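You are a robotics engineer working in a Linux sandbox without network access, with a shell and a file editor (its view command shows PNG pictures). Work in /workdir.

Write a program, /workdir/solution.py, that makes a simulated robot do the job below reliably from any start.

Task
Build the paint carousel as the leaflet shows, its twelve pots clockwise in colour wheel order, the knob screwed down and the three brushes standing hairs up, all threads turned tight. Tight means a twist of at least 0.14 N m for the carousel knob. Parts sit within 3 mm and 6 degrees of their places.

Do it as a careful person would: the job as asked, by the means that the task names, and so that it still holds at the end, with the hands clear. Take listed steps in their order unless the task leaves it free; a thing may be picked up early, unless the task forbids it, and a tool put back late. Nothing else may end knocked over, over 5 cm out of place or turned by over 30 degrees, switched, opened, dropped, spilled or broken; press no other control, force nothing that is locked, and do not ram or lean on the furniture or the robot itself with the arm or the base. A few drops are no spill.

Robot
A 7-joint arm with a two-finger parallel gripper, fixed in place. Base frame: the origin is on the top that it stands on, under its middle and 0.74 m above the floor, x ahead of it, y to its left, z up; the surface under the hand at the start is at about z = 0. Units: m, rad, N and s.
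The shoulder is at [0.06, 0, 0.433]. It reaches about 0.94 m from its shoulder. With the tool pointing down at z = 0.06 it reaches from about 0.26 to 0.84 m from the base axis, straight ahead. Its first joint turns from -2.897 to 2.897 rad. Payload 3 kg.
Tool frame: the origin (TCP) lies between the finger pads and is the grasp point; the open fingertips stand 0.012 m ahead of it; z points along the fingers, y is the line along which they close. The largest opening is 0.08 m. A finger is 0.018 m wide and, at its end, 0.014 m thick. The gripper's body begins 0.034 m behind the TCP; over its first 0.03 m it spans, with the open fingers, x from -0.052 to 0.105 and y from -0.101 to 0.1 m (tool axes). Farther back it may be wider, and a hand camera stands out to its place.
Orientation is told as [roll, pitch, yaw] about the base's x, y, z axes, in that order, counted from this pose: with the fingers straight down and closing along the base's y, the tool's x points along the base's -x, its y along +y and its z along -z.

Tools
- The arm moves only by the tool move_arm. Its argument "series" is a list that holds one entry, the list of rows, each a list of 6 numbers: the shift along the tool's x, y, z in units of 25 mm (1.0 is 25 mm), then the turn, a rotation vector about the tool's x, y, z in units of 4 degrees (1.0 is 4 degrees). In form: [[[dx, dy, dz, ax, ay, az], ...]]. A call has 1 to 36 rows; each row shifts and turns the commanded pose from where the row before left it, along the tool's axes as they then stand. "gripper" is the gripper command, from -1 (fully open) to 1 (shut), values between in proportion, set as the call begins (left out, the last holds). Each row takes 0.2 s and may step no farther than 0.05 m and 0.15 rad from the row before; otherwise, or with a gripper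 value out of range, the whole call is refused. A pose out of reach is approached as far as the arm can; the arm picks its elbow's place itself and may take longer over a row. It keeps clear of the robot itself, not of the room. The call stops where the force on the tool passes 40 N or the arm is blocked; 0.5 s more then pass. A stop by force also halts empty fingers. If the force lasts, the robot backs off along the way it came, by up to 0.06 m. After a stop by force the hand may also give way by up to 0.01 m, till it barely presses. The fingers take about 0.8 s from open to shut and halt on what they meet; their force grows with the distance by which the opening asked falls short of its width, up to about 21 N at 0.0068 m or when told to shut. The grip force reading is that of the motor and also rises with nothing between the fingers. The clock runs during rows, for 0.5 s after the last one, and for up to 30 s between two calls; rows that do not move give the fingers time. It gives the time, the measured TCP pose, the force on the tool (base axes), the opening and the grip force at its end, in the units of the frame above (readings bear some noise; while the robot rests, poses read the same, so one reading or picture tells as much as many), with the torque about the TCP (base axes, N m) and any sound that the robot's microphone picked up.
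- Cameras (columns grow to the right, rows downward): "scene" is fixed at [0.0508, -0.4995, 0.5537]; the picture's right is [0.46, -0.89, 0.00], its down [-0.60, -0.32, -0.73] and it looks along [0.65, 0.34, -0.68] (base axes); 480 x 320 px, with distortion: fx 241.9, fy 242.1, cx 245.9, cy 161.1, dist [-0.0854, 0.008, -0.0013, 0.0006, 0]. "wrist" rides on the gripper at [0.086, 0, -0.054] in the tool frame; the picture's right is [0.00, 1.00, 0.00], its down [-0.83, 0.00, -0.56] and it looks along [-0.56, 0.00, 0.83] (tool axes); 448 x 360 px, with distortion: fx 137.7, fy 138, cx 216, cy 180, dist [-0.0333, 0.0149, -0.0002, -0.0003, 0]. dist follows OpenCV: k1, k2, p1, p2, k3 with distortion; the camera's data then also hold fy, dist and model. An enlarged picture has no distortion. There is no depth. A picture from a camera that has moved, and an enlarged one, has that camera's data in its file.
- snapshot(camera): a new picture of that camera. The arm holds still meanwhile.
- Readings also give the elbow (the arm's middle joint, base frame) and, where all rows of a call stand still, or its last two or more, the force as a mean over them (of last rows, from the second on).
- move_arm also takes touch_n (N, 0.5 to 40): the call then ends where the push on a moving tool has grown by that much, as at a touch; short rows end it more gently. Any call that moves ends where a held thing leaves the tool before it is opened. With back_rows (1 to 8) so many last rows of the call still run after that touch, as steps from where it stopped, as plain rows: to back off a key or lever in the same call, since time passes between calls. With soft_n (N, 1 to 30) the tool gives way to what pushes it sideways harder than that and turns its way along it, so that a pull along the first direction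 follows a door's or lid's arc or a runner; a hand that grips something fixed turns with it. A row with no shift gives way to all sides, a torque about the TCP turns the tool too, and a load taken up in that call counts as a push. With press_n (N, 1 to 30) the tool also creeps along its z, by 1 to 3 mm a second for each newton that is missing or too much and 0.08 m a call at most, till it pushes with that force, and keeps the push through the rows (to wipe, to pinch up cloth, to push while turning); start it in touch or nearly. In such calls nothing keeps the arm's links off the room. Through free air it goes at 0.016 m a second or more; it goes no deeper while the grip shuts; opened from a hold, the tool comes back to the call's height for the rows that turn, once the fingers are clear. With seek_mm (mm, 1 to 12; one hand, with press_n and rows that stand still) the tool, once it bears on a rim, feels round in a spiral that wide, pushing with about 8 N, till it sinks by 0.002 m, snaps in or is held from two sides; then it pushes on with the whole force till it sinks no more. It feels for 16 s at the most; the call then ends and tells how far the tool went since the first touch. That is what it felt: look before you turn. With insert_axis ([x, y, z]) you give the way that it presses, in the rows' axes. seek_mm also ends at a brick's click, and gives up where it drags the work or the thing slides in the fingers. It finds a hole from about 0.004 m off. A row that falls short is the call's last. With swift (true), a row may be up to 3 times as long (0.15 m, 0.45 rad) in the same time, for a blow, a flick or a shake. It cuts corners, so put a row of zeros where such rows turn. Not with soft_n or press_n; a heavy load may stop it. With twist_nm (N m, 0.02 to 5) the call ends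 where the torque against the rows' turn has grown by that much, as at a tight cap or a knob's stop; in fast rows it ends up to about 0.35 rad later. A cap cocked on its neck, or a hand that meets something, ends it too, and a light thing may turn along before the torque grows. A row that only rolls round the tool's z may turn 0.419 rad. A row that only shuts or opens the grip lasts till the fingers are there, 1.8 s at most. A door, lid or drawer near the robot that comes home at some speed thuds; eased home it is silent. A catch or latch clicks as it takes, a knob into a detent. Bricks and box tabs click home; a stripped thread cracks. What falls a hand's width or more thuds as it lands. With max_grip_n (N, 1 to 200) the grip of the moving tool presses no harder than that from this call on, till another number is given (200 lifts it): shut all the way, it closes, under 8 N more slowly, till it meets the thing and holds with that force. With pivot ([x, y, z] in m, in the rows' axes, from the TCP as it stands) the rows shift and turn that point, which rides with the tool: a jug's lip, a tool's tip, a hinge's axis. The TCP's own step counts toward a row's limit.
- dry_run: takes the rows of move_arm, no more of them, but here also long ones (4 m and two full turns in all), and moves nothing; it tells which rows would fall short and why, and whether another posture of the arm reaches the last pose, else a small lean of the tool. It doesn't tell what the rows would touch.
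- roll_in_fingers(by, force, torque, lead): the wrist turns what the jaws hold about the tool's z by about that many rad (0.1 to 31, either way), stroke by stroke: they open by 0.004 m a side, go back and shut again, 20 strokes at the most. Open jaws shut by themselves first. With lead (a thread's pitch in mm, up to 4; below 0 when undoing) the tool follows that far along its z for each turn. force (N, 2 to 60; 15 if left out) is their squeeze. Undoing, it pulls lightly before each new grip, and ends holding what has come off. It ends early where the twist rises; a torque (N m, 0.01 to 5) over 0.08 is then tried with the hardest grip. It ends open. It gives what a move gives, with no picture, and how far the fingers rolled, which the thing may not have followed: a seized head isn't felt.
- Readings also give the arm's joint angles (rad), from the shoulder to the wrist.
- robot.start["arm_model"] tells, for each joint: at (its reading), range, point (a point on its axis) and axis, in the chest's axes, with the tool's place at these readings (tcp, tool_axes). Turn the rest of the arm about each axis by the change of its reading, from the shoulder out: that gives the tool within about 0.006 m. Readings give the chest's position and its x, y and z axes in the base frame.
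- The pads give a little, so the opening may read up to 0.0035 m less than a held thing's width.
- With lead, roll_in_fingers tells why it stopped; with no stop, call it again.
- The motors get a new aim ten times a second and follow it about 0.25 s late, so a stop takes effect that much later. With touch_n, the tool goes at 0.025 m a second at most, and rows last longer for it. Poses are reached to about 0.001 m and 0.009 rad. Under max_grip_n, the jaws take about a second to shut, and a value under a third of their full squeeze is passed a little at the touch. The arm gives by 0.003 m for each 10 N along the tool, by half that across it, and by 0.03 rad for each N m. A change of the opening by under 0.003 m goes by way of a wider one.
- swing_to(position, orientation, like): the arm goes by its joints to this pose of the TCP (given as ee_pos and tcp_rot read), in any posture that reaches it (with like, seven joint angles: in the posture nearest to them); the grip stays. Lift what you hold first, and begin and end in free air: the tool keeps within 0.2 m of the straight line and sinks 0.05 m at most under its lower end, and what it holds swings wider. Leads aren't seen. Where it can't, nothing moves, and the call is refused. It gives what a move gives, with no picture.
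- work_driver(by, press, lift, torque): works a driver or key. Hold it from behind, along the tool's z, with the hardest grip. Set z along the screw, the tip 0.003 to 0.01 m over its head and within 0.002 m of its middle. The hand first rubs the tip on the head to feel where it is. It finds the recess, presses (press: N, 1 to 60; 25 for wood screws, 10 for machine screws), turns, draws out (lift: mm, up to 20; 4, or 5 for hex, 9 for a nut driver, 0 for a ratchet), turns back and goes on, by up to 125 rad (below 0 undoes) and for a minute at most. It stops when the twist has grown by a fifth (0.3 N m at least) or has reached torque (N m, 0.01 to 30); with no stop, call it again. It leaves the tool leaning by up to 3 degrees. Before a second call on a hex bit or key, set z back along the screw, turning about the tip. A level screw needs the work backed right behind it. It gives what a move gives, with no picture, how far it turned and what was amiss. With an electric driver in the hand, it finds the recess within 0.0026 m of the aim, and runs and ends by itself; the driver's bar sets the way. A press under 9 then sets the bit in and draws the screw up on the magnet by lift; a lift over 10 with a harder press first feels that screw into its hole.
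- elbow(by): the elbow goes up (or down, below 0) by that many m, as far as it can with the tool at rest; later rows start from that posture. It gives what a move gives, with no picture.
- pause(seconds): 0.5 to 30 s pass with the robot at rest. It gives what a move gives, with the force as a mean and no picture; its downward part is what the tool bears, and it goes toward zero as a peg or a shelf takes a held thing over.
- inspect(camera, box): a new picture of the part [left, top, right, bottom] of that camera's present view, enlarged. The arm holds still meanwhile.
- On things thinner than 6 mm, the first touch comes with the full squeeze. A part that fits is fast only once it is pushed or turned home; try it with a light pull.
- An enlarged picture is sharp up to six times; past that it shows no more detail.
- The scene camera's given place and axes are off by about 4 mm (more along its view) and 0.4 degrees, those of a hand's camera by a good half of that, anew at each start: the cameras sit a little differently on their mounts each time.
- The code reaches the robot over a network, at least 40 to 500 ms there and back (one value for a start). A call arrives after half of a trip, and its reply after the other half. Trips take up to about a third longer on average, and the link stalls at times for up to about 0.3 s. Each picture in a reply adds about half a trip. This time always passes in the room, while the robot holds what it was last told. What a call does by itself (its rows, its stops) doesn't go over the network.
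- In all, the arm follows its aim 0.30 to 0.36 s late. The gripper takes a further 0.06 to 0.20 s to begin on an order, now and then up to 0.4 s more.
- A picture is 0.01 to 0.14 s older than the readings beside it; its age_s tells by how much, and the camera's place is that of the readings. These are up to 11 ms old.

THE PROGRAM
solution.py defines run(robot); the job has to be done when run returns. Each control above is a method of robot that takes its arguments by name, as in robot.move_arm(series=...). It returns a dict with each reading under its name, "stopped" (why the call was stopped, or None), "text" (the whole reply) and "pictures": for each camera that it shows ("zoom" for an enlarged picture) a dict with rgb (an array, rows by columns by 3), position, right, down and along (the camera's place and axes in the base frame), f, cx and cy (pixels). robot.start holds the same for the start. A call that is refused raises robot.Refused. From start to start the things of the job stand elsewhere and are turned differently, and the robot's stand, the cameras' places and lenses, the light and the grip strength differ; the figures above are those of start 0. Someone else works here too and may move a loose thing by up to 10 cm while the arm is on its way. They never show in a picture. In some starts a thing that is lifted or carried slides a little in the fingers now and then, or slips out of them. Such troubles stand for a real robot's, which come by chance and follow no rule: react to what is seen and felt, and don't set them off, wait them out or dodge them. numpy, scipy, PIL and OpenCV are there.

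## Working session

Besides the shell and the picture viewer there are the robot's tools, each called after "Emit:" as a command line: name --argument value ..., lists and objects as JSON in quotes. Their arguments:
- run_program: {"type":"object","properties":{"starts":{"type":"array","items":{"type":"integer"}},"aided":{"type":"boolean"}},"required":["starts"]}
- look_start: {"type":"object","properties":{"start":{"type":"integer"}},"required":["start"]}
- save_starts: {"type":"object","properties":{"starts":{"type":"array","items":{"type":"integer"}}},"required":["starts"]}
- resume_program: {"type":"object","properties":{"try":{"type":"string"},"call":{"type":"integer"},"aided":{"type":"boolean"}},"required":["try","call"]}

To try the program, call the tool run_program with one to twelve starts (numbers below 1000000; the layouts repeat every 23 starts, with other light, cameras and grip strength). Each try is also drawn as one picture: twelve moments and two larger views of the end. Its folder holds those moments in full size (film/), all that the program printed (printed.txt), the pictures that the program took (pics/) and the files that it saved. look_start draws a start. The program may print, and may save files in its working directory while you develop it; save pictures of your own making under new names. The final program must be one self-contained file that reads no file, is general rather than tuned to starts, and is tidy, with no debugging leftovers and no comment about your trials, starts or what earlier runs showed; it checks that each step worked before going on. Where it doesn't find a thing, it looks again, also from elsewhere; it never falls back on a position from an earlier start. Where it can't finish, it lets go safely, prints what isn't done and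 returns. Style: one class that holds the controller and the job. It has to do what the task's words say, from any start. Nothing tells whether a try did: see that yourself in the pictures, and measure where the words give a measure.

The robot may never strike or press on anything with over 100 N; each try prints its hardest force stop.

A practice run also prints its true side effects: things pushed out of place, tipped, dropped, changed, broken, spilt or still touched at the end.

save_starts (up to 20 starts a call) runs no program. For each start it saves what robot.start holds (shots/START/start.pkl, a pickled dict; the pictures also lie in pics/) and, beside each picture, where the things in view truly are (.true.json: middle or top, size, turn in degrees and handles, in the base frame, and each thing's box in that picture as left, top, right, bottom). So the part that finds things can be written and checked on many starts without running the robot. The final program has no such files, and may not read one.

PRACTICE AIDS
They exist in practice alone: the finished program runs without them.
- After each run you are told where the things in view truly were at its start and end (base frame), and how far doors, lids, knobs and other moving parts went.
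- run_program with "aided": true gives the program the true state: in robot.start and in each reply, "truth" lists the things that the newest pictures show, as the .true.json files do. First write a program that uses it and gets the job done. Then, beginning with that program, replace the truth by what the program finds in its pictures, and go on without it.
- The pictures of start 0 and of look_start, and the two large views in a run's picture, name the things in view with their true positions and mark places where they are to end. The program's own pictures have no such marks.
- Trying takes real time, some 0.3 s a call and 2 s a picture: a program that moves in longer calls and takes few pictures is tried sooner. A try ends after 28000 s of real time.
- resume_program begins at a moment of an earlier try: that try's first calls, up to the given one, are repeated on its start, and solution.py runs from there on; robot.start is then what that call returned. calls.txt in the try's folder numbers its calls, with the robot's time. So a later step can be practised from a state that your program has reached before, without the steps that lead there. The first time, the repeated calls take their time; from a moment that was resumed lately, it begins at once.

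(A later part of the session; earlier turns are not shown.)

```bash
cd /workdir; cat src/40_measure.py
```

```text
    # ------------------------------------------------------------ measuring

    def snap(self, points=None, margin=0.):
        """A wrist picture, enlarged about these points and a margin round them, or of the whole view."""
        size, optics = np.array([448, 360]), self.optics
        low, half = np.zeros(2), size / 2
        if points is not None:
            local = ((np.atleast_2d(points) - self.tcp) @ self.axes - CAMERA) @ CAMERA_AXES.T
            depth = np.maximum(local[:, 2:], .02)
            pixels = local[:, :2] / depth * optics["f"] + [optics["cx"], optics["cy"]]
            room = margin * np.linalg.norm(local, axis=1, keepdims=True) / depth**2 * optics["f"]
            first, last = np.clip((pixels - room).min(0), 0, size), np.clip((pixels + room).max(0), 0, size)
            half = size / 2 * np.clip(((last - first) / size).max(), 1 / 6, 1)
            low = np.clip((first + last) / 2 - half, 0, size - 2 * half)
        box = [int(round(edge)) for edge in (*low, *(low + 2 * half))]
        return self.make_view(self.robot.inspect(camera="wrist", box=box)["pictures"]["zoom"])

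    def edges(self, view, points, tangents, reach, lens=None):
        """The strongest edge across the outline near each point: pixels, normals, weights."""
        pixels = self.project(view, points, lens)
        along = self.project(view, points + 1e-4 * tangents, lens) - pixels
        along /= np.linalg.norm(along, axis=1, keepdims=True) + 1e-12
        normals = np.c_[along[:, 1], -along[:, 0]]
        steps = np.arange(-reach - 1, reach + 1.01, .5)
        profile = 0
        for shift in (-1, 0, 1):
            where = np.float32(pixels[:, None] + shift * along[:, None] + steps[:, None] * normals[:, None])
            profile += cv2.remap(view.rgb, where[..., 0], where[..., 1], cv2.INTER_LINEAR,
                                 borderMode=cv2.BORDER_REPLICATE) / 3
        slope = np.linalg.norm(profile[:, 2:] - profile[:, :-2], axis=2) / (profile[:, 1:-1].mean(2) + 60)
        steps, rows = steps[1:-1], np.arange(len(points))
        best = 1 + np.argmax((slope * np.exp(-.5 * (steps / reach)**2))[:, 1:-1], 1)
        before, peak, after = (slope[rows, best + k] for k in (-1, 0, 1))
        offsets = steps[best] + .5 * np.clip(.5 * (before - after) / np.minimum(before - 2 * peak + after, -1e-9), -1, 1)
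        index = np.int32(np.clip(pixels.round(), 0, np.array(view.clear.shape[::-1]) - 1))
        visible = view.clear[index[:, 1], index[:, 0]] > 0
        weights = visible * (peak >= before) * (peak >= after) * np.minimum(peak / .05, 1)
        return Record(pixels=pixels + offsets[:, None] * normals, normals=normals, weights=weights,
                      offsets=offsets, visible=visible)

    def edge_score(self, view, points, tangents, width):
        """How strongly the picture changes across each of many outlines, 0 to 1."""
        pixels = self.project(view, points)
        along = self.project(view, points + 1e-4 * tangents) - pixels
        across = along[..., ::-1] * [1, -1] / (np.linalg.norm(along, axis=-1, keepdims=True) + 1e-12)
        width = max(1., width * view.f / np.linalg.norm(points.mean((0, 1)) - view.position))
        rgb = cv2.GaussianBlur(view.rgb, (0, 0), width / 2)
        left, right = (cv2.remap(rgb, np.float32(pixels + side * across), None, cv2.INTER_LINEAR,
                                 borderMode=cv2.BORDER_REPLICATE) for side in (-width, width))
        slope = np.linalg.norm(left - right, axis=-1) / ((left + right).mean(-1) / 2 + 60)
        visible = cv2.remap(view.clear, np.float32(pixels), None, cv2.INTER_NEAREST)
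        return (np.tanh(slope / .25) * visible).sum(-1) / np.maximum(visible.sum(-1), .6 * points.shape[1])

    def fit(self, views, outlines, place, guess, reaches=(.002, .001, .0005), spread=None, free_lens=False):
        """Moves an outline onto the edges in the views.

        place(x) gives the outline's turn and shift for the unknowns x; with free_lens the last
        six of them are the camera's offset.  spread holds them near the guess.  Returns x and
        the share of the visible outline that lies on an edge.
        """
        x = guess = np.array(guess, float)

        def lens(x):
            return x[-6:] if free_lens else self.lens

        def posed(x):
            turn, shift = place(x)
            return [(points @ turn.T + shift, tangents @ turn.T) for points, tangents in outlines]

        def find(x, reach):
            return [self.edges(view, points, tangents, max(2., round(reach * scale)), lens(x))
                    for view, (points, tangents), scale in zip(views, posed(x), scales)]

        def misses(x):
            rows = [((self.project(view, points, lens(x)) - edge.pixels) * edge.normals).sum(1) * edge.weights
                    for view, (points, _), edge in zip(views, posed(x), found)]
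            return np.concatenate(rows + ([] if spread is None else [(x - guess) / spread]))

        scales = [view.f / np.linalg.norm(points.mean(0) - view.position)
                  for view, (points, _) in zip(views, posed(x))]
        for reach in reaches:
            found = find(x, reach)
            x = least_squares(misses, x, loss="cauchy", x_scale=1e-3, max_nfev=12,
                              f_scale=max(.6, reach * np.mean(scales) / 4)).x
        support = [np.sum(edge.weights * (np.abs(edge.offsets) < max(1.2, .0005 * scale)))
                   / max(edge.visible.sum(), 20) for edge, scale in zip(find(x, .001), scales)]
        return x, min(support)

    def colour_share(self, view, part, turn, shifts):
        """For each shift of a part, how much of its upper side shows the part's colour there."""
        form, up, colour = part.shape, turn[2], part.colour
        if abs(up[2]) > (.99 if part.kind == "brush" else .7):
            patch = np.vstack([circle([0, 0, form.face[1] * (up[2] > 0)], form.face[0] * share,
                                      np.arange(count) * 2 * np.pi / count) for share, count in ((.5, 8), (.8, 16))])
        else:
            length, colour = (HANDLE.length, HANDLE.colour) if part.kind == "brush" else (form.height, colour)
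            patch = np.vstack([circle([0, 0, z], form.grip[0], np.arctan2(up[1], up[0]) + np.array([-.5, 0, .5]))
                               for z in length * np.array([.06, .12, .3, .5, .7, .78, .86, .94])])
        pixels = np.float32(self.project(view, shifts[:, None] + patch @ turn.T))
        match = colour_match(cv2.cvtColor(view.rgb, cv2.COLOR_RGB2HSV), colour)
        match, visible = (cv2.remap(layer, pixels, None, cv2.INTER_NEAREST) for layer in (match, view.clear))
        return (match * visible).sum(1) / np.maximum(visible.sum(1), 10)

    def outline_in(self, view, part):
        """A part's outline in a view, in its own frame; of a standing brush, the upper end alone."""
        turn, shift = part_frame(part)
        points, tangents = outline(part.shape, (self.eye(view)[0] - shift) @ turn)
        shown = points[:, 2] >= (.08 if part.kind == "brush" and not part.tilt else -1)
        return points[shown], tangents[shown]

    def slide_onto(self, views, part, window):
        """The part, shifted within a window to where edges and colour fit it best, with that score."""
        turn, shift = part_frame(part)
        steps = np.mgrid[-window:window:21j, -window:window:21j, :1].reshape(3, -1).T
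        scores = 1
        for view in views:
            points, tangents = self.outline_in(view, part)
            colour = self.colour_share(view, part, turn, shift + steps)
            scores *= (colour > .3) * np.minimum(colour, .8) * self.edge_score(
                view, points @ turn.T + (shift + steps)[:, None], tangents @ turn.T, window / 10)
        return changed(part, xy=part.xy + steps[np.argmax(scores), :2], score=scores.max())

    def fit_part(self, views, part, reach, free):
        """The part as it best meets the edges, with its support; unless free, height and tilt are kept."""
        form, (turn, shift) = part.shape, part_frame(part)
        half = np.array([0, 0, form.height / 2])

        def place(x):
            turned = Rotation.from_rotvec(x[3:]).as_matrix() @ turn
            return turned, shift + turn @ half + x[:3] - turned @ half

        spread = [1, 1, .001, .03, .03, .03] if free else [1, 1, 1e-7, 1e-6, 1e-6, .05 if part.tilt else 1e-6]
        x, support = self.fit(views, [self.outline_in(view, part) for view in views], place, np.zeros(6),
                              (reach,) * (1 + 2 * free) + (.001, .0005), spread)
        turned, moved = place(x)
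        found = changed(part, xy=part.xy + x[:2], facing=np.arctan2(turned[1, 2], turned[0, 2]), score=support)
        if free:
            tilt = np.arccos(turned[2, 2].clip(-1, 1))
            z = moved[2] - stance(form, found.xy, 0, tilt)[1][2]
            square = round(tilt / (np.pi / 2)) * np.pi / 2
            found.tilt = square if abs(tilt - square) * max(form.radius, form.height / 2) < .002 else tilt
            found.z = part.z if z < part.z + .003 else z
        return found

    def locate(self, views, guesses, window=.012, free=False):
        """The best of some guesses at how a part stands or lies, made exact; None if none shows."""
        guesses = sorted((self.slide_onto(views, guess, window) for guess in guesses), key=lambda guess: -guess.score)
        found = [self.fit_part(views, guess, max(window / 8, .0015), free) for guess in guesses[:6] if guess.score > 0]
        return max((part for part in found if part.score > .35), key=lambda part: part.score, default=None)

    @staticmethod
    def adopt(part, found):
        """Takes a measured place as the part's own."""
        part.xy, part.z, part.tilt, part.facing, part.state = found.xy, found.z, found.tilt, found.facing, "loose"
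        if part.z == part.shape.rest > 0 and not part.tilt:
            part.home = part.xy

    def sharpen(self, views, part):
        """The part as measured in the view that shows it best."""
        def quality(view):
            point = np.r_[part.xy, part.shape.face[1]]
            column, row = np.int32(self.project(view, point))
            shown = 0 <= row < len(view.clear) and 0 <= column < view.clear.shape[1] and view.clear[row, column]
            return shown * view.f / np.linalg.norm(point - view.position)**3

        return part.kind != "foot" and self.locate([max(views, key=quality)], [part]) or part

    def calibrate(self):
        """Finds the camera's offset on its mount from views all round the brush block."""
        block, views, places = self.parts["block"], [], []
        for k, turn in enumerate(np.linspace(-1.5, 3.2, 6)):
            lean, height, back = (.35, .17, 0) if k % 2 else (0, .27, .1)
            try:
                self.look_down(block.xy, height, lean, back, turn)
            except RuntimeError:
                continue
            view = self.snap(np.r_[block.xy, .04], .05)
            rough = self.find_parts([view], [block], (block.xy - .07, block.xy + .07))
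            found = rough and self.locate([view], [changed(block, xy=rough["block"])])
            if found:
                views.append(view)
                places.append(found.xy)
        if len(views) < 4:
            raise RuntimeError("the brush block was not seen from enough sides")
        rim = ring_outline([[0, 0, block.shape.height]], block.shape.radius)
        x, support = self.fit(views, [rim] * len(views), lambda x: (np.eye(3), np.r_[x[:2], 0]),
                              np.r_[np.mean(places, 0), self.lens],
                              (.012, .008, .005, .003, .002, .001, .0005, .0005),
                              np.r_[1, 1, [.004] * 3, [.006] * 3], free_lens=True)
        if support < .6:
            raise RuntimeError("the views of the brush block disagree")
        block.xy, self.lens = x[:2], x[2:]

    def fit_leaflet(self, views):
        """Sets the leaflet's lower edge exactly, and the walls behind and beside the table."""
        sheet = self.leaflet
        edge = np.c_[np.linspace(-.19, .19, 60)[:, None] * sheet.along, np.zeros(60)]
        line = edge, np.tile(np.r_[sheet.along, 0], (60, 1))
        x, _ = self.fit(views, [line] * len(views),
                        lambda x: (turn_z(x[1]), np.r_[sheet.middle + x[0] * sheet.back, 0]),
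                        (0, 0), (.012, .006, .003), (.01, .03))
        turn = turn_z(x[1])[:2, :2]
        sheet.middle, sheet.back, sheet.along = sheet.middle + x[0] * sheet.back, turn @ sheet.back, turn @ sheet.along
        self.walls[0] = np.r_[sheet.back, 0, sheet.back @ sheet.middle + LEAFLET.depth]

    def follow_moves(self):
        """Looks round, and goes after any standing part that seems moved; True if the hand did go."""
        view = self.snap()
        self.hide_tall(view)
        middle, went = view.position[:2], False
        near = [part for part in self.standing() if np.linalg.norm(part.xy - middle) < .4 and part.z < .02]
        for name, xy in self.find_parts([view], near, (middle - .3, middle + .3), .6).items():
            part = self.parts[name]
            if (.015 < np.linalg.norm(xy - part.xy) < .15
                    and self.colour_share(view, part, np.eye(3), np.r_[part.xy, part.z][None]) < .3):
                self.look_down(xy, .3)
                close = self.snap(np.r_[xy, part.z], part.shape.radius + .05)
                self.hide_tall(close)
                self.adopt(part, self.locate([close], [changed(part, xy=xy)], .024) or part)
                went = True
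        return went

    def hide_tall(self, view):
        """Hides the stand, the held part and the growing carousel in a view."""
        self.hide(view, box_skin(STAND.low, STAND.high, 1))
        if self.held:
            self.hide(view, self.load() @ self.axes.T + self.tcp, .002)
        for part in self.parts.values():
            if part.state == "mounted":
                self.hide_part(view, part)

    def hide_part(self, view, part, above=-1.):
        """Hides those pieces of a part that reach above a height."""
        turn, shift = part_frame(part)
        for radius, z0, z1 in part.shape.solids:
            points = ring_outline([[0, 0, z0], [0, 0, z1]], radius + .002)[0] @ turn.T + shift
            if points[:, 2].max() > above:
                self.hide(view, points)

    def hide_others(self, view, part):
        """Hides all that is known, bar one part and the broad discs that it may lie on."""
        sheet = self.leaflet
        self.hide(view, box_skin(STAND.low, STAND.high, 1))
        self.hide(view, np.array([[*sheet.middle + side * sheet.half * sheet.along + up * LEAFLET.run * sheet.back,
                                   up * LEAFLET.top] for side in (-1, 1) for up in (0, 1)]))
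        for other in self.parts.values():
            if other.state in ("loose", "mounted") and other is not part:
                self.hide_part(view, other, {"foot": .03, "turntable": other.z + .02}.get(other.kind, -1.))

    def measure_post(self):
        """Finds the post's tip from above, and what now lies around it."""
        foot = self.foot
        self.look_down(foot.xy, .3)
        if self.follow_moves():
            self.look_down(foot.xy, .3)
        if self.parts["turntable"].state != "mounted":
            found = self.find_parts([self.snap(np.r_[foot.xy, 0], .2)], [foot], (foot.xy - .2, foot.xy + .2))
            if not found:
                raise RuntimeError("the foot is not where it was")
            if np.linalg.norm(found["foot"] - foot.xy) > .015:
                self.set_post(found["foot"])
                self.look_down(foot.xy, .3)
        view = self.snap(np.r_[foot.xy, POST.top], .02)
        points, tangents = joined(*[ring_outline([[0, 0, z]], radius) for radius, z in foot.shape.marks])
        shifts = np.mgrid[-.012:.012:.0005, -.012:.012:.0005, :1].reshape(3, -1).T + np.r_[foot.xy, 0]
        rough = shifts[np.argmax(self.edge_score(view, points + shifts[:, None], tangents, .0005))]
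        xy, support = self.fit([view], [(points, tangents)], lambda x: (np.eye(3), np.r_[x, 0]), rough[:2],
                               (.0005, .0005))
        if support < .6:
            raise RuntimeError("the post's tip does not show")
        self.set_post(xy)

    def set_post(self, xy):
        for part in self.parts.values():
            if part.state == "mounted":
                part.xy = part.xy + xy - self.foot.xy
        self.foot.xy = xy

    def view_held(self):
        """An enlarged picture of the held part, and a rule that gives its turn and shift for a hold."""
        part = self.held
        core = np.linalg.norm(skin(part.shape)[:, :2], axis=1) < .05
        view = self.snap(self.load()[core] @ self.axes.T + self.tcp, .006 if part.kind == "brush" else .009)
        tool = view.axes.T @ CAMERA_AXES
        tcp, tool = view.position - tool @ CAMERA, self.axes

        def place(x):
            turn = tool @ tool_axes(0., x[3]).T
            return turn, tcp - turn @ x[:3]

        return view, place

    def learn_hold(self, resting):
        """Finds where a freshly gripped part is in the hand, and where exactly its edges show.

        While it still rests on something, its height and tilt are known.
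        """
        view, place = self.view_held()
        hold, (eye, axes) = self.hold, self.eye(view)
        x = np.r_[hold.offset, hold.lean]
        for _ in range(1 if resting else 2):
            turn, shift = place(x)
            points, tangents = outline(self.held.shape, (eye - shift) @ turn)
            if resting:
                level = np.abs([np.cos(hold.tilt), .3, np.sin(hold.tilt), 0])
                x, support = self.fit([view], [(points, tangents)], place, x, (.0015, .001, .0005),
                                      .001 * level + 1e-6)
            else:
                x, support = self.search_hold(view, place, (points, tangents), x)
        if support < .3:
            raise RuntimeError(f"the {self.held.name} does not sit properly in the hand")
        turn, shift = place(x)
        points = points @ turn.T + shift
        depth = (points - eye) @ axes[2] / view.f
        edge = self.edges(view, points, tangents @ turn.T, max(2., round(.0006 / depth.mean())))
        points += (edge.offsets * depth)[:, None] * edge.normals @ axes[:2]
        self.hold = changed(hold, offset=x[:3], lean=x[3],
                            outline=(((points - shift) @ turn)[edge.weights > .5], tangents[edge.weights > .5]))

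    def search_hold(self, view, place, shown, start):
        """The offset and lean, near a start, at which the held part's outline meets its edges; and the support."""
        tilt = .4 * (self.held.kind in ("pot", "brush", "turntable"))
        step = .025 if self.held.kind == "brush" else .08
        changes = np.mgrid[-.009:.0121:.001, :1, -.004:.0121:.002, -tilt:tilt + .01:step].reshape(4, -1).T
        turns, shifts = map(np.array, zip(*map(place, start + changes)))
        turns = turns.transpose(0, 2, 1)
        scores = self.edge_score(view, shown[0] @ turns + shifts[:, None], shown[1] @ turns, .0007)
        scores -= .15 * np.abs(changes[:, 3])
        fits = [self.fit([view], [shown], place, start + change, (.001, .0005, .0005),
                         spread=(.003, .0003, .001, .01 if tilt else 1e-4))
                for change in changes[np.argsort(-scores)[:5]]]
        return max(fits, key=lambda fit: fit[1] - .5 * abs(fit[0][3] - start[3]))

    def measure_hold(self):
        """Measures how the held part now sits between the fingers; True if it has slid."""
        view, place = self.view_held()
        start = np.r_[self.hold.offset, self.hold.lean]
        x, support = self.fit([view], [self.hold.outline], place, start, (.0005,), (1, 1, 1e-7, 1e-6))
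        if support > .7 and np.linalg.norm(x - start) < .0005:
            return False
        x, support = self.search_hold(view, place, self.hold.outline, start)
        if support < .4:
            raise RuntimeError(f"the {self.held.name} does not sit properly in the hand")
        self.hold = changed(self.hold, offset=x[:3], lean=x[3])
        return np.linalg.norm((x - start) * [1, 1, 1, self.held.shape.height / 2]) > .0007

    def fit_turned(self, view, shown, period):
        """The turn about the post at which an outline centred on it best meets the edges."""
        angles = np.arange(0, period, .0005 / np.linalg.norm(shown[0][:, :2], axis=1).mean())
        turns = np.array([turn_z(angle).T for angle in angles])
        return angles[np.argmax(self.edge_score(view, shown[0] @ turns + np.r_[self.foot.xy, 0],
                                                shown[1] @ turns, .0012))]

    def read_wheel(self):
        """Looks down on the turntable: finds its pockets, and which pots sit in theirs."""
        self.look_down(self.foot.xy, .3)
        view = self.snap(np.r_[self.foot.xy, .06], .135)
        top, steps = POCKETS.floor + .046, -np.arange(12) * np.pi / 6
        chart = self.chart([view], top, self.foot.xy - .14, self.foot.xy + .14, .001)
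        angles = np.radians(np.arange(360))
        cells = np.int32((.14 + POCKETS.ring * heading(angles)) / .001)
        shows = np.array([disc_response(colour_match(chart.hsv, pot.colour), .017, .001)[cells[:, 1], cells[:, 0]]
                          for pot in self.pots])
        mounted = np.array([pot.state == "mounted" for pot in self.pots])
        if mounted.any():
            total = sum(np.roll(shows[k], 30 * k) for k in np.flatnonzero(mounted))
            angle = angles[np.argmax(total)]
        else:
            pockets = ring_outline(circle([0, 0, POCKETS.rim], POCKETS.ring, steps), POCKETS.radius)
            angle = self.fit_turned(view, pockets, np.pi / 6) + steps
            angle = angle[np.argmax(heading(angle) @ self.leaflet.back)]
        seated = mounted & (shows[np.arange(12), np.int32(np.degrees(angle + steps).round()) % 360] > .3)
        centres = circle([0, 0, 0], POCKETS.ring, steps)
        shown = joined(*[ring_outline([centre + [0, 0, top if full else POCKETS.rim]],
                                      .0165 if full else POCKETS.radius) for centre, full in zip(centres, seated)])
        x, support = self.fit([view], [shown], lambda x: (turn_z(x[2]), np.r_[x[:2], 0]),
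                              np.r_[self.foot.xy, angle], (.003, .002, .001, .001))
        if support < .3 or np.linalg.norm(x[:2] - self.foot.xy) > .004:
            raise RuntimeError("the turntable's pockets do not show")
        self.pockets = x[:2] + POCKETS.ring * heading(x[2] + steps)
        for k in np.flatnonzero(mounted):
            self.pots[k].xy, self.pots[k].state = self.pockets[k], "mounted" if seated[k] else "lost"

    def read_block(self):
        """Looks down on the mounted block and finds its empty brush holes."""
        self.look_down(self.foot.xy, .3)
        view = self.snap(np.r_[self.foot.xy, BRUSH_HOLES.rim], .04)
        for brush in self.brushes:
            if brush.state == "mounted":
                self.hide_part(view, brush)
        steps = np.arange(3) * 2 * np.pi / 3
        holes = ring_outline(circle([0, 0, BRUSH_HOLES.rim], BRUSH_HOLES.ring, steps), BRUSH_HOLES.radius)
        angle = self.fit_turned(view, holes, 2 * np.pi / 3)
        shown = joined(holes, ring_outline([[0, 0, BRUSH_HOLES.rim]], SHAPES["block"].radius))
        x, support = self.fit([view], [shown], lambda x: (turn_z(x[2]), np.r_[x[:2], 0]),
                              np.r_[self.foot.xy, angle])
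        if support < .4 or np.linalg.norm(x[:2] - self.foot.xy) > .003:
            raise RuntimeError("the block's holes do not show")
        self.holes = [xy for xy in x[:2] + BRUSH_HOLES.ring * heading(x[2] + steps)
                      if all(np.linalg.norm(xy - brush.xy) > .015 for brush in self.brushes if brush.state == "mounted")]
```

```bash
cd /workdir; cat src/45_search.py src/50_move.py
```

```text
    # ------------------------------------------------------------ looking for parts

    def survey(self, radius=.35):
        """Sweeps the camera over the table from high up."""
        def station(side):
            return np.r_[WAIST + radius * heading(side), .5, side, .08]

        self.follow(self.within_reach(self.line(self.pose, np.r_[self.tcp[:2], .44, self.pose[3:]]))[0])
        views = []
        for direction in (-1, 1):
            side = 0 if direction < 0 else .45
            while abs(side) < 1.9:
                if self.walls:
                    try:
                        self.travel(station(side))
                    except RuntimeError:
                        break
                elif not self.follow(self.arc(self.pose, station(side), .04)):
                    break
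                for box in ([0, 0, 448, 360], [122, 0, 310, 151], [142, 118, 290, 237]):
                    views.append(self.make_view(self.robot.inspect(camera="wrist", box=box)["pictures"]["zoom"]))
                green = is_table(views[-3].rgb[60:225])
                if (green[:, 250:] if direction > 0 else green[:, :182]).mean() < .04:
                    break
                side += direction * .45
        return views

    def find_all(self, views):
        """Finds the rack and all parts as they stand before the work begins."""
        self.rack = None
        for part in self.parts.values():
            part.state, part.xy = "lost", None
        self.find_rack(views)
        parts = [part for part in self.parts.values() if part.kind != "brush"]
        for large in (True, False):
            group = [part for part in parts if (part.shape.radius > .027) == large]
            for name, xy in self.find_parts(views, group).items():
                self.adopt(self.parts[name], self.sharpen(views, changed(self.parts[name], xy=xy)))

    def get_bearings(self, attempt):
        """Maps the table, calibrates the camera, and maps it again with the calibrated camera."""
        views = self.survey((.35, .42)[attempt % 2])
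        self.map_room(views)
        self.find_all(views)
        if "lost" in (self.foot.state, self.parts["block"].state) or not self.rack:
            raise RuntimeError("the foot, the brush block or the rack was not found")
        self.calibrate()
        self.map_room(views)
        self.fit_leaflet(views)
        self.find_all(views)

    def sits(self, part, xy, z):
        """Looks at a place from the side, if need be from two; True if the part stands there."""
        form, turn = part.shape, self.pose[3] - bearing(self.pose)
        for turn in (None, turn + (1.5 if turn < .8 else -1.5)):
            self.look_down(xy, z + form.height + .15 + form.radius / 2, 0, .12, turn)
            view = self.snap(np.r_[xy, z + form.face[1]], form.radius + .025)
            tolerance = .012 if part.kind == "brush" else .0025
            found = self.locate([view], [changed(part, xy=xy, z=z, tilt=0.)], tolerance + .004)
            if found and np.linalg.norm(found.xy - xy) < tolerance:
                return True
        return False

    def floors(self, part, xy):
        """The heights at which a part may rest at a place."""
        away = np.linalg.norm(xy - self.foot.xy)
        if self.parts["turntable"].state == "mounted" and away < SHAPES["turntable"].radius:
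            return [POCKETS.rim, POCKETS.floor]
        if away < self.foot.shape.radius:
            return [.012, .018]
        return sorted({0., part.shape.rest})

    def examine(self, part, xy):
        """Looks at a patch of a part's colour from above and from the side; True if it is that part."""
        form, floors, views = part.shape, self.floors(part, xy), []
        level, size = floors[0] + min(form.radius, form.height / 2), max(form.radius, form.height * .6) + .025
        for back, lean in ((0, .35), (.11, 0)):
            self.look_down(xy, level + .12 + size, lean, back)
            views.append(self.snap(np.r_[xy, level], size))
            self.hide_others(views[-1], part)
            if not back:
                blobs = self.blobs(views, changed(part, xy=xy), level, (xy - size, xy + size), .001)
                if not blobs:
                    return False
                xy = blobs[0].xy
        facings = blobs[0].angle + np.arange(24) * np.pi / 12
        if part.kind == "brush":
            stances = [(tilt, facing) for tilt in (1.57, 1.4, 1.25, 1.1) for facing in facings[::12]]
            shift = (form.height - HANDLE.length) / 2
        else:
            stances, shift = [(0., 0.)] + [(np.pi / 2, facing) for facing in facings if form.height > form.radius], 0
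            stances += [(np.pi, 0.)] * (part.kind == "knob")
        found = self.locate(views, [changed(part, xy=xy + shift * np.sin(tilt) * heading(facing), z=z, tilt=tilt,
                                            facing=facing) for tilt, facing in stances for z in floors], .012, True)
        if found:
            if form.printed and not found.tilt and self.face_is_blank(views[0], found):
                found.tilt = np.pi
            self.adopt(part, found)
        return bool(found)

    def face_is_blank(self, view, part):
        radius, height = part.shape.face
        face = np.vstack([circle([*part.xy, part.z + height], radius * share, np.arange(60) * np.pi / 30)
                          for share in np.linspace(.35, .8, 8)])
        shades = cv2.remap(view.rgb.sum(2), np.float32(self.project(view, face))[None], None, cv2.INTER_LINEAR)
        return np.mean(np.abs(np.log(shades / np.median(shades))) > .2) < .03

    def find(self, part):
        """Looks for a lost part: where it may have settled, round its last place, then all over the table."""
        near = part.xy
        for xy, z, state in self.berths(part) if near is not None else ():
            if np.linalg.norm(xy - near) < .03 and self.sits(part, xy, z):
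                self.adopt(part, changed(part, xy=xy, z=z, tilt=0.))
                part.state = state
                return
        for attempt in range(2 * (near is None), 4):
            if attempt < 2:
                self.look_down(near, .33, .35 * (1 - attempt), .12 * attempt, (None, 2.5)[attempt])
                views = [self.snap(), self.snap(np.r_[near, 0], .17)]
            else:
                views = self.survey((.35, .45)[attempt - 2])
            if part.kind == "brush":
                self.find_rack(views)
                if part.state != "lost":
                    return
            for view in views:
                self.hide_others(view, part)
            for blob in self.blobs(views, part, min(part.shape.radius, .02), self.bounds)[:4]:
                if self.examine(part, blob.xy):
                    return
        raise RuntimeError(f"the {part.name} is nowhere to be seen")

    def berths(self, part):
        """The holes and pegs that a part can drop into or onto: (xy, z, the state it then has)."""
        places = [] if part.home is None else [(part.home, part.shape.rest, "loose")]
        if part.kind == "brush" and self.holes is not None:
            places += [(xy, BRUSH_HOLES.floor, "mounted") for xy in self.holes]
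        elif part.kind == "pot" and self.pockets is not None:
            places.append((self.pockets[list(WHEEL).index(part.name)], POCKETS.floor, "mounted"))
        elif part.kind in SEATS and part.kind != "knob":
            places.append((self.foot.xy, SEATS[part.kind], "mounted"))
        return places

    # ------------------------------------------------------------ moving

    def read(self, reading):
        """Takes in the robot's reply; notices when the held part has left the hand."""
        self.reading = reading
        self.tcp, self.joints = np.array(reading["ee_pos"]), np.array(reading["joint angles"])
        self.axes = Rotation.from_euler("xyz", reading["tcp_rot"]).as_matrix() @ TOOL_DOWN
        about = bearing(self.tcp) - self.joints[4] - self.joints[6]
        yaw = about + wrap(np.arctan2(-self.axes[0, 1], self.axes[1, 1]) - about)
        self.pose = np.r_[self.tcp, yaw, np.arctan2(self.axes[2, 0], -self.axes[2, 2])]
        self.opening = reading["gripper_width"]
        if self.held and self.opening < max(self.held.shape.grip[0], .005):
            part, self.held = self.held, None
            part.state, part.xy = "lost", self.tcp[:2]
            raise RuntimeError(f"the {part.name} slipped out of the fingers")
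        return reading

    def follow(self, poses, **options):
        """Runs the tool through the poses; False if it was stopped."""
        poses = np.vstack([self.line(start, end, .045) for start, end in zip([self.pose, *poses], poses)])
        for first in range(0, len(poses), 35):
            rows, place, axes = [], self.tcp, self.axes
            for pose in poses[first:first + 35]:
                goal = tool_axes(pose[3], pose[4])
                turn = Rotation.from_matrix(axes.T @ goal).as_rotvec(degrees=True)
                rows.append([float(n) for n in (*((pose[:3] - place) @ axes / .025), *(turn / 4))])
                place, axes = pose[:3], goal
            if self.read(self.robot.move_arm(series=[rows + [[0.] * 6]], **options))["stopped"]:
                return False
            if np.linalg.norm(self.tcp - place) > .012:
                return False
        return True

    @staticmethod
    def line(start, end, step=.025):
        """Poses on the straight way from start (left out) to end."""
        count = max(np.linalg.norm(end[:3] - start[:3]) / step, np.linalg.norm(end[3:] - start[3:]) / .12, 1)
        return np.linspace(start, end, int(np.ceil(count)) + 1)[1:]

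    @staticmethod
    def arc(start, end, step=.025, bulge=0.):
        """Poses on a way that curves round the arm's base, bulging outward by so much."""
        polar = [np.r_[np.linalg.norm(pose[:2] - WAIST), bearing(pose), pose[2:]] for pose in (start, end)]
        change = polar[1] - polar[0]
        length = np.linalg.norm([abs(change[0]) + 3 * abs(bulge), change[1] * max(polar[0][0], polar[1][0]),
                                 change[2]])
        count = int(np.ceil(max(length / step, np.linalg.norm(change[3:]) / .11, 1)))
        way = np.linspace(*polar, count + 1)[1:]
        way[:, 0] += bulge * np.sin(np.linspace(0, np.pi, count + 1)[1:])
        return np.c_[WAIST + way[:, :1] * heading(way[:, 1]), way[:, 2:]]

    def go(self, pose):
        if not self.follow(self.line(self.pose, pose)):
            raise RuntimeError("the arm was held up")

    def feel(self, pose, step=.005, force=4.):
        """Moves slowly and stops at a touch; False if there was one."""
        return self.follow(self.line(self.pose, pose, step), touch_n=force)

    def settle(self, pose):
        """Takes out the arm's small errors at a pose."""
        for _ in range(2):
            if np.linalg.norm(self.tcp - pose[:3]) > .0008:
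                self.follow(self.line(self.pose, pose))

    def seek(self):
        """Presses the held part down and feels round till it sinks."""
        self.read(self.robot.move_arm(series=[[[0.] * 6] * 3], press_n=7, seek_mm=3,
                                      insert_axis=(-self.axes[2]).tolist()))

    def set_jaws(self, opening):
        """Opens the jaws to a width; 0 shuts them hard."""
        command = float(np.clip(1 - opening / .04, -1, 1))
        self.read(self.robot.move_arm(series=[[[0.] * 6] * 3], gripper=command))

    def swing(self, pose, joints):
        """Goes to a pose in the given posture, by the joints, if that way is clear."""
        way = np.linspace(self.joints, joints, 16)
        tcp, tool, _, _ = self.forward(way)
        if self.hand_gaps(tcp, tool, self.opening, self.load()).min() < .02 or self.arm_gaps(way).min() < .01:
            return False
        turn = Rotation.from_matrix(tool_axes(pose[3], pose[4]) @ TOOL_DOWN).as_euler("xyz")
        try:
            reading = self.robot.swing_to(position=pose[:3].tolist(), orientation=turn.tolist(),
                                          like=joints.tolist())
        except self.robot.Refused:
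            return False
        self.read(self.robot.pause(seconds=.5))
        return not reading["stopped"]

    def within_reach(self, poses):
        """As inverse, after shifting the poses that it misses toward the middle of the arm's range."""
        poses = poses.copy()
        joints, reached = self.inverse(poses)
        step = .012 * heading(bearing(poses)) * np.sign(.55 - np.linalg.norm(poses[:, :2] - WAIST, axis=1))[:, None]
        for count in range(1, 10):
            missed = np.flatnonzero(~reached)
            if len(missed):
                shifted = poses[missed] + np.c_[count * step[missed], np.zeros((len(missed), 3))]
                postures, better = self.inverse(shifted)
                poses[missed[better]], joints[missed[better]], reached[missed] = shifted[better], postures[better], better
        return poses, joints, reached

    def plan_travel(self, goal):
        """The lowest safe way to a pose: the legs up, across and down, and the posture after the second."""
        load, start = self.load(), self.pose
        local = np.vstack([HAND, finger_points(self.opening)] + ([] if load is None else [load]))
        hang = max(-(local @ tool_axes(0., pose[4]).T)[:, 2].min() for pose in (start, goal))
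        far = np.linalg.norm(goal[:2] - start[:2]) > .02 or np.abs(goal[3:] - start[3:]).max() > .1
        levels = np.arange(.075 + hang if far else min(start[2], goal[2]), .56, .025)

        def roomy(gaps, margin):
            return np.all(gaps >= np.minimum(gaps[[0, -1]].min(0) - .002, margin))

        for margin, bulge in ((.025, 0), (.025, -.06), (.025, .06), (.02, -.15), (.008, 0)):
            for level in levels:
                ends = [np.r_[pose[:2], max(level, pose[2]), pose[3:]] for pose in (start, goal)]
                legs = [self.line(start, ends[0]), self.arc(*ends, bulge=bulge), self.line(ends[1], goal)]
                across = slice(len(legs[0]) - 1, -len(legs[2]))
                if not roomy(self.pose_gaps(np.vstack(legs)[across], self.opening, load), margin):
                    continue
                way, joints, reached = self.within_reach(np.vstack(legs))
                if not reached[across.start + 3 if margin < .01 else 0:].all():
                    continue
                gaps = np.c_[self.pose_gaps(way, self.opening, load), self.arm_gaps(joints)]
                if gaps[across][-1].min() > MIN_GAP and roomy(gaps[across], margin) and roomy(gaps, .008):
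                    return np.split(way, [across.start + 1, across.stop]), joints[across][-1]
        raise RuntimeError("there is no clear way for the arm")

    def travel(self, goal):
        """Goes up, across and down to a pose."""
        (up, across, down), posture = self.plan_travel(goal)
        if up[-1, 2] > self.tcp[2] + .002 and not self.follow(up):
            raise RuntimeError("the arm was held up")
        arrived = self.follow(across)
        if self.reading["stopped"] and np.linalg.norm(self.reading["ft_force"]) > 10:
            raise RuntimeError("the arm met something on its way")
        arrived &= np.abs(self.pose[3:] - goal[3:]).max() < .04
        if not arrived or np.abs(self.joints - posture).max() > .45:
            if not self.swing(across[-1], posture) and not arrived:
                raise RuntimeError("the arm cannot get there")
        if np.linalg.norm(self.tcp - goal[:3]) > .002 and not self.follow(down):
            raise RuntimeError("the arm was held up")

    def look_down(self, xy, height, lean=.35, back=0., turn=None):
        """Puts the camera over a place, or back from it, at this height or as near to that as is safe."""
        side = bearing(xy)
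        turns = np.arange(-1.75, 3.4, .25)
        wish = self.pose[3] - bearing(self.pose) if turn is None else turn
        yaws = side + turns[np.argsort(np.abs(turns - wish))][:None if turn is None else 5]
        inward = heading(side) * np.sign(.55 - np.linalg.norm(xy - WAIST))
        options = sorted(((rise, shift) for rise in np.arange(0, .55 - height, .04) for shift in (0, .04, .08, .12)),
                         key=lambda option: option[0] + 2 * option[1])
        for rise, shift in options:
            camera = np.c_[xy + shift * inward - back * heading(yaws), height + rise + 0 * yaws]
            poses = np.c_[camera - tool_axes(yaws, lean) @ CAMERA, yaws, lean + 0 * yaws]
            ahead = np.arctan2(np.sum((xy - camera[:, :2]) * heading(yaws), 1), min(height - .04, .15) + rise)
            poses = poses[(ahead + lean < .8) & (self.pose_gaps(poses, self.opening, self.load()).min(1) > .025)]
            if len(poses):
                joints, reached = self.inverse(poses)
                poses = poses[reached & (self.arm_gaps(joints).min(1) > .025)]
            if len(poses):
                self.travel(poses[0])
                return
        raise RuntimeError("the camera cannot get a view from above")

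    # ------------------------------------------------------------ planning grips

    def way_out(self, pose, opening, load, lift, skip):
        """Poses that lead from a pose up into free air: a lift, maybe a step aside, then up."""
        local = np.vstack([HAND, finger_points(opening)] + ([] if load is None else [load]))
        clear = max(.068 - (local @ tool_axes(0., pose[4]).T)[:, 2].min(), pose[2] + lift + .03)
        asides = [np.zeros(2)] + [distance * heading(pose[3] + k * np.pi / 4)
                                  for distance in (.02, .045, .08, .12) for k in (4, 0, 3, 5, 1, 7, 2, 6)]
        best = None
        for aside in asides:
            for rise in (lift, lift + .02)[:1 + aside.any()]:
                corners = [pose + np.r_[0, 0, rise, 0, 0], pose + np.r_[aside, rise, 0, 0],
                           np.r_[pose[:2] + aside, clear, pose[3:]]]
                above = np.r_[corners[2][:2], max(clear, .26), pose[3:]]
                way = np.vstack([corners[:1], self.line(corners[0], corners[1], .012),
                                 self.line(corners[1], above, .018)])
                gap = self.pose_gaps(way, opening, load, skip).min()
                if gap > MIN_GAP and (best is None or gap > best[0] + .002):
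                    best = gap, corners if aside.any() else corners[2:]
            if best and best[0] > min(.008, self.pose_gaps(pose[None], opening, None, skip).min() - .002):
                break

    def plan_reach(self, part, hold, xy, z):
        """The best way for the hand to take a part from a place, or to leave it there; None if there is none."""
        form, skip, side = part.shape, [part.name], bearing(xy)
        opening, load = self.jaw_opening(part), self.load_points(part, hold)
        turns = np.arange(-1.85, 3.5, np.radians(5)) if hold.yaw is None else .8 + wrap(hold.yaw - side - .8)
        poses = grip_poses(form, hold, xy, z, side + turns)
        if abs(poses[0, 4]) > 1.65:
            return None
        gaps = self.pose_gaps(poses, opening, skip=skip)
        poses, gaps = poses[gaps.min(1) > MIN_GAP], gaps[gaps.min(1) > MIN_GAP]
        if not len(poses):
            return None
        joints, reached = self.inverse(poses)
        gaps = np.c_[gaps, self.arm_gaps(joints).min(1)]
        slack = np.minimum(joints - self.model["range"][:, 0], self.model["range"][:, 1] - joints).min(1)
        costs = ((np.maximum(.018 - gaps, 0) / .01)**2).sum(1) + np.maximum(.35 - slack, 0) * 3
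        costs += .05 * np.abs(poses[:, 3] - side - self.pose[3] + bearing(self.pose)) + .1 * np.abs(joints[:, 4])
        usable = np.flatnonzero(reached & (gaps.min(1) > MIN_GAP))
        on_post = z > .02 and np.linalg.norm(xy - self.foot.xy) < .025
        lift = POST.top + .012 - z if on_post else max(form.free, .02 * (z > .02))
        clear = max(lift, (load @ tool_axes(0., poses[0, 4]).T)[:, 2].max() + .017)
        for k in usable[np.argsort(costs[usable])][:12]:
            full = self.way_out(poses[k], 2 * form.grip[0], load, lift, skip)
            empty = full and self.way_out(poses[k], opening, None, clear, skip)
            if empty:
                joints, reached = self.inverse(np.array([*full, *empty]))
                if reached.all() and self.arm_gaps(joints).min() > MIN_GAP:
                    return Record(pose=poses[k], full=full, empty=empty, hold=hold, xy=xy, z=z, cost=costs[k])
        return None

    @staticmethod
    def jaw_opening(part):
        return 2 * part.shape.grip[0] + (.012 if part.kind == "pot" else .016)

    @staticmethod
    def holds(part, leans):
        """The grips on a part as it stands or lies, best first, high enough for the fingertips."""
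        form, floor = part.shape, part.z * (part.z > .02)
        options = [(lean, 0., None) for lean in leans]
        if part.tilt:
            options = [(lean, sign * part.tilt, None if part.tilt == np.pi else part.facing + np.pi * (sign < 0))
                       for sign in (1, -1) for lean in (.85, .72, .45, .25, 0, -.25, -.45, -.55)]
            options.sort(key=lambda option: abs(option[0] - option[1]))
        for lean, tilt, yaw in options:
            turn, shift = stance(form, np.zeros(2), part.z, tilt)
            point = np.array([0, 0, form.grip[1] if np.cos(tilt) > -.5 else form.height - form.grip[1]])
            height = (shift + turn @ point)[2] - floor
            thin = height < .008
            tip = .012 * np.cos(lean) + .0095 * abs(np.sin(lean)) + (.0008 if thin else .0025)
            rise = max(tip - height, .004 * (tilt == np.pi / 2 or tilt == -np.pi / 2))
            if not thin or abs(lean) < (.5 if tilt else .1):
                yield Record(offset=point + rise * turn[2], lean=lean - tilt, tilt=tilt, yaw=yaw)

    def plan_drop(self, part, hold, xy, z, tilt=0.):
        """The way to leave a part at a place, let go as low as the hand can take it; or None."""
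        hold = changed(hold, tilt=tilt, yaw=None)
        tips = (finger_points(0) @ tool_axes(0., hold.lean + tilt).T)[:, 2].min()
        lowest = max(z, .001 - tips - grip_poses(part.shape, hold, xy, 0, 0)[0, 2])
        highest = POST.shoulder - .008 if z > .02 and part.kind in SEATS else .01 * (z == 0)
        for height in np.arange(lowest, max(highest, lowest + .001), .004):
            plan = self.plan_reach(part, hold, xy, height)
            if plan:
                plan.cost += (height - z) * (60 if z else 300)
                return plan
        return None

    def plan_rest(self, part, hold, spots):
        """The way to leave a part at one of these spots: standing if it can be done, else lying."""
        tilts = (0., .2, -.2, .35, -.35) * (part.kind != "brush") + (np.pi / 2, -np.pi / 2)
        for tilt in tilts:
            for xy in spots:
                plan = self.plan_drop(part, hold, xy, 0, tilt)
                if plan:
                    plan.cost += 6 * abs(tilt)
                    return plan
        return None

    def plan_move(self, part, leans, plan_leaving):
        """The way to take a part with the grip that also suits its leaving; or None."""
        best = None
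        for rank, hold in enumerate(self.holds(part, leans)):
            if best and best[0] < .4 * rank:
                break
            take = self.plan_reach(part, hold, part.xy, part.z)
            leave = take and plan_leaving(hold)
            if leave and (best is None or take.cost + leave.cost + .4 * rank < best[0]):
                best = take.cost + leave.cost + .4 * rank, take

    def free_spots(self, part, near):
        """Places on the table with room for a part and the hand, best first."""
        grid = np.stack(np.meshgrid(*[np.arange(a, b, .02) for a, b in zip(*self.bounds)]), -1).reshape(-1, 2)
        radius, reach = max(part.shape.radius, part.shape.height / 2), np.linalg.norm(grid - WAIST, axis=1)
        grid = grid[self.open_ground(grid) & self.on_table(grid, radius + .06) & (reach > .3) & (reach < .72)
                    & (np.linalg.norm(grid - self.foot.xy, axis=1) > .21 + radius)]
        column = np.stack([np.c_[grid, np.full(len(grid), z)] for z in (.012, .08)], 1)
        room = self.gaps(column, radius + .06, [part.name]).min(1) + .06
        cost = np.linalg.norm(grid - near, axis=1) - 6 * room
        spots = []
        for xy in grid[np.argsort(cost)][:150]:
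            if all(np.linalg.norm(xy - other) > .06 for other in spots):
                spots.append(xy)
        return spots[:6]
```

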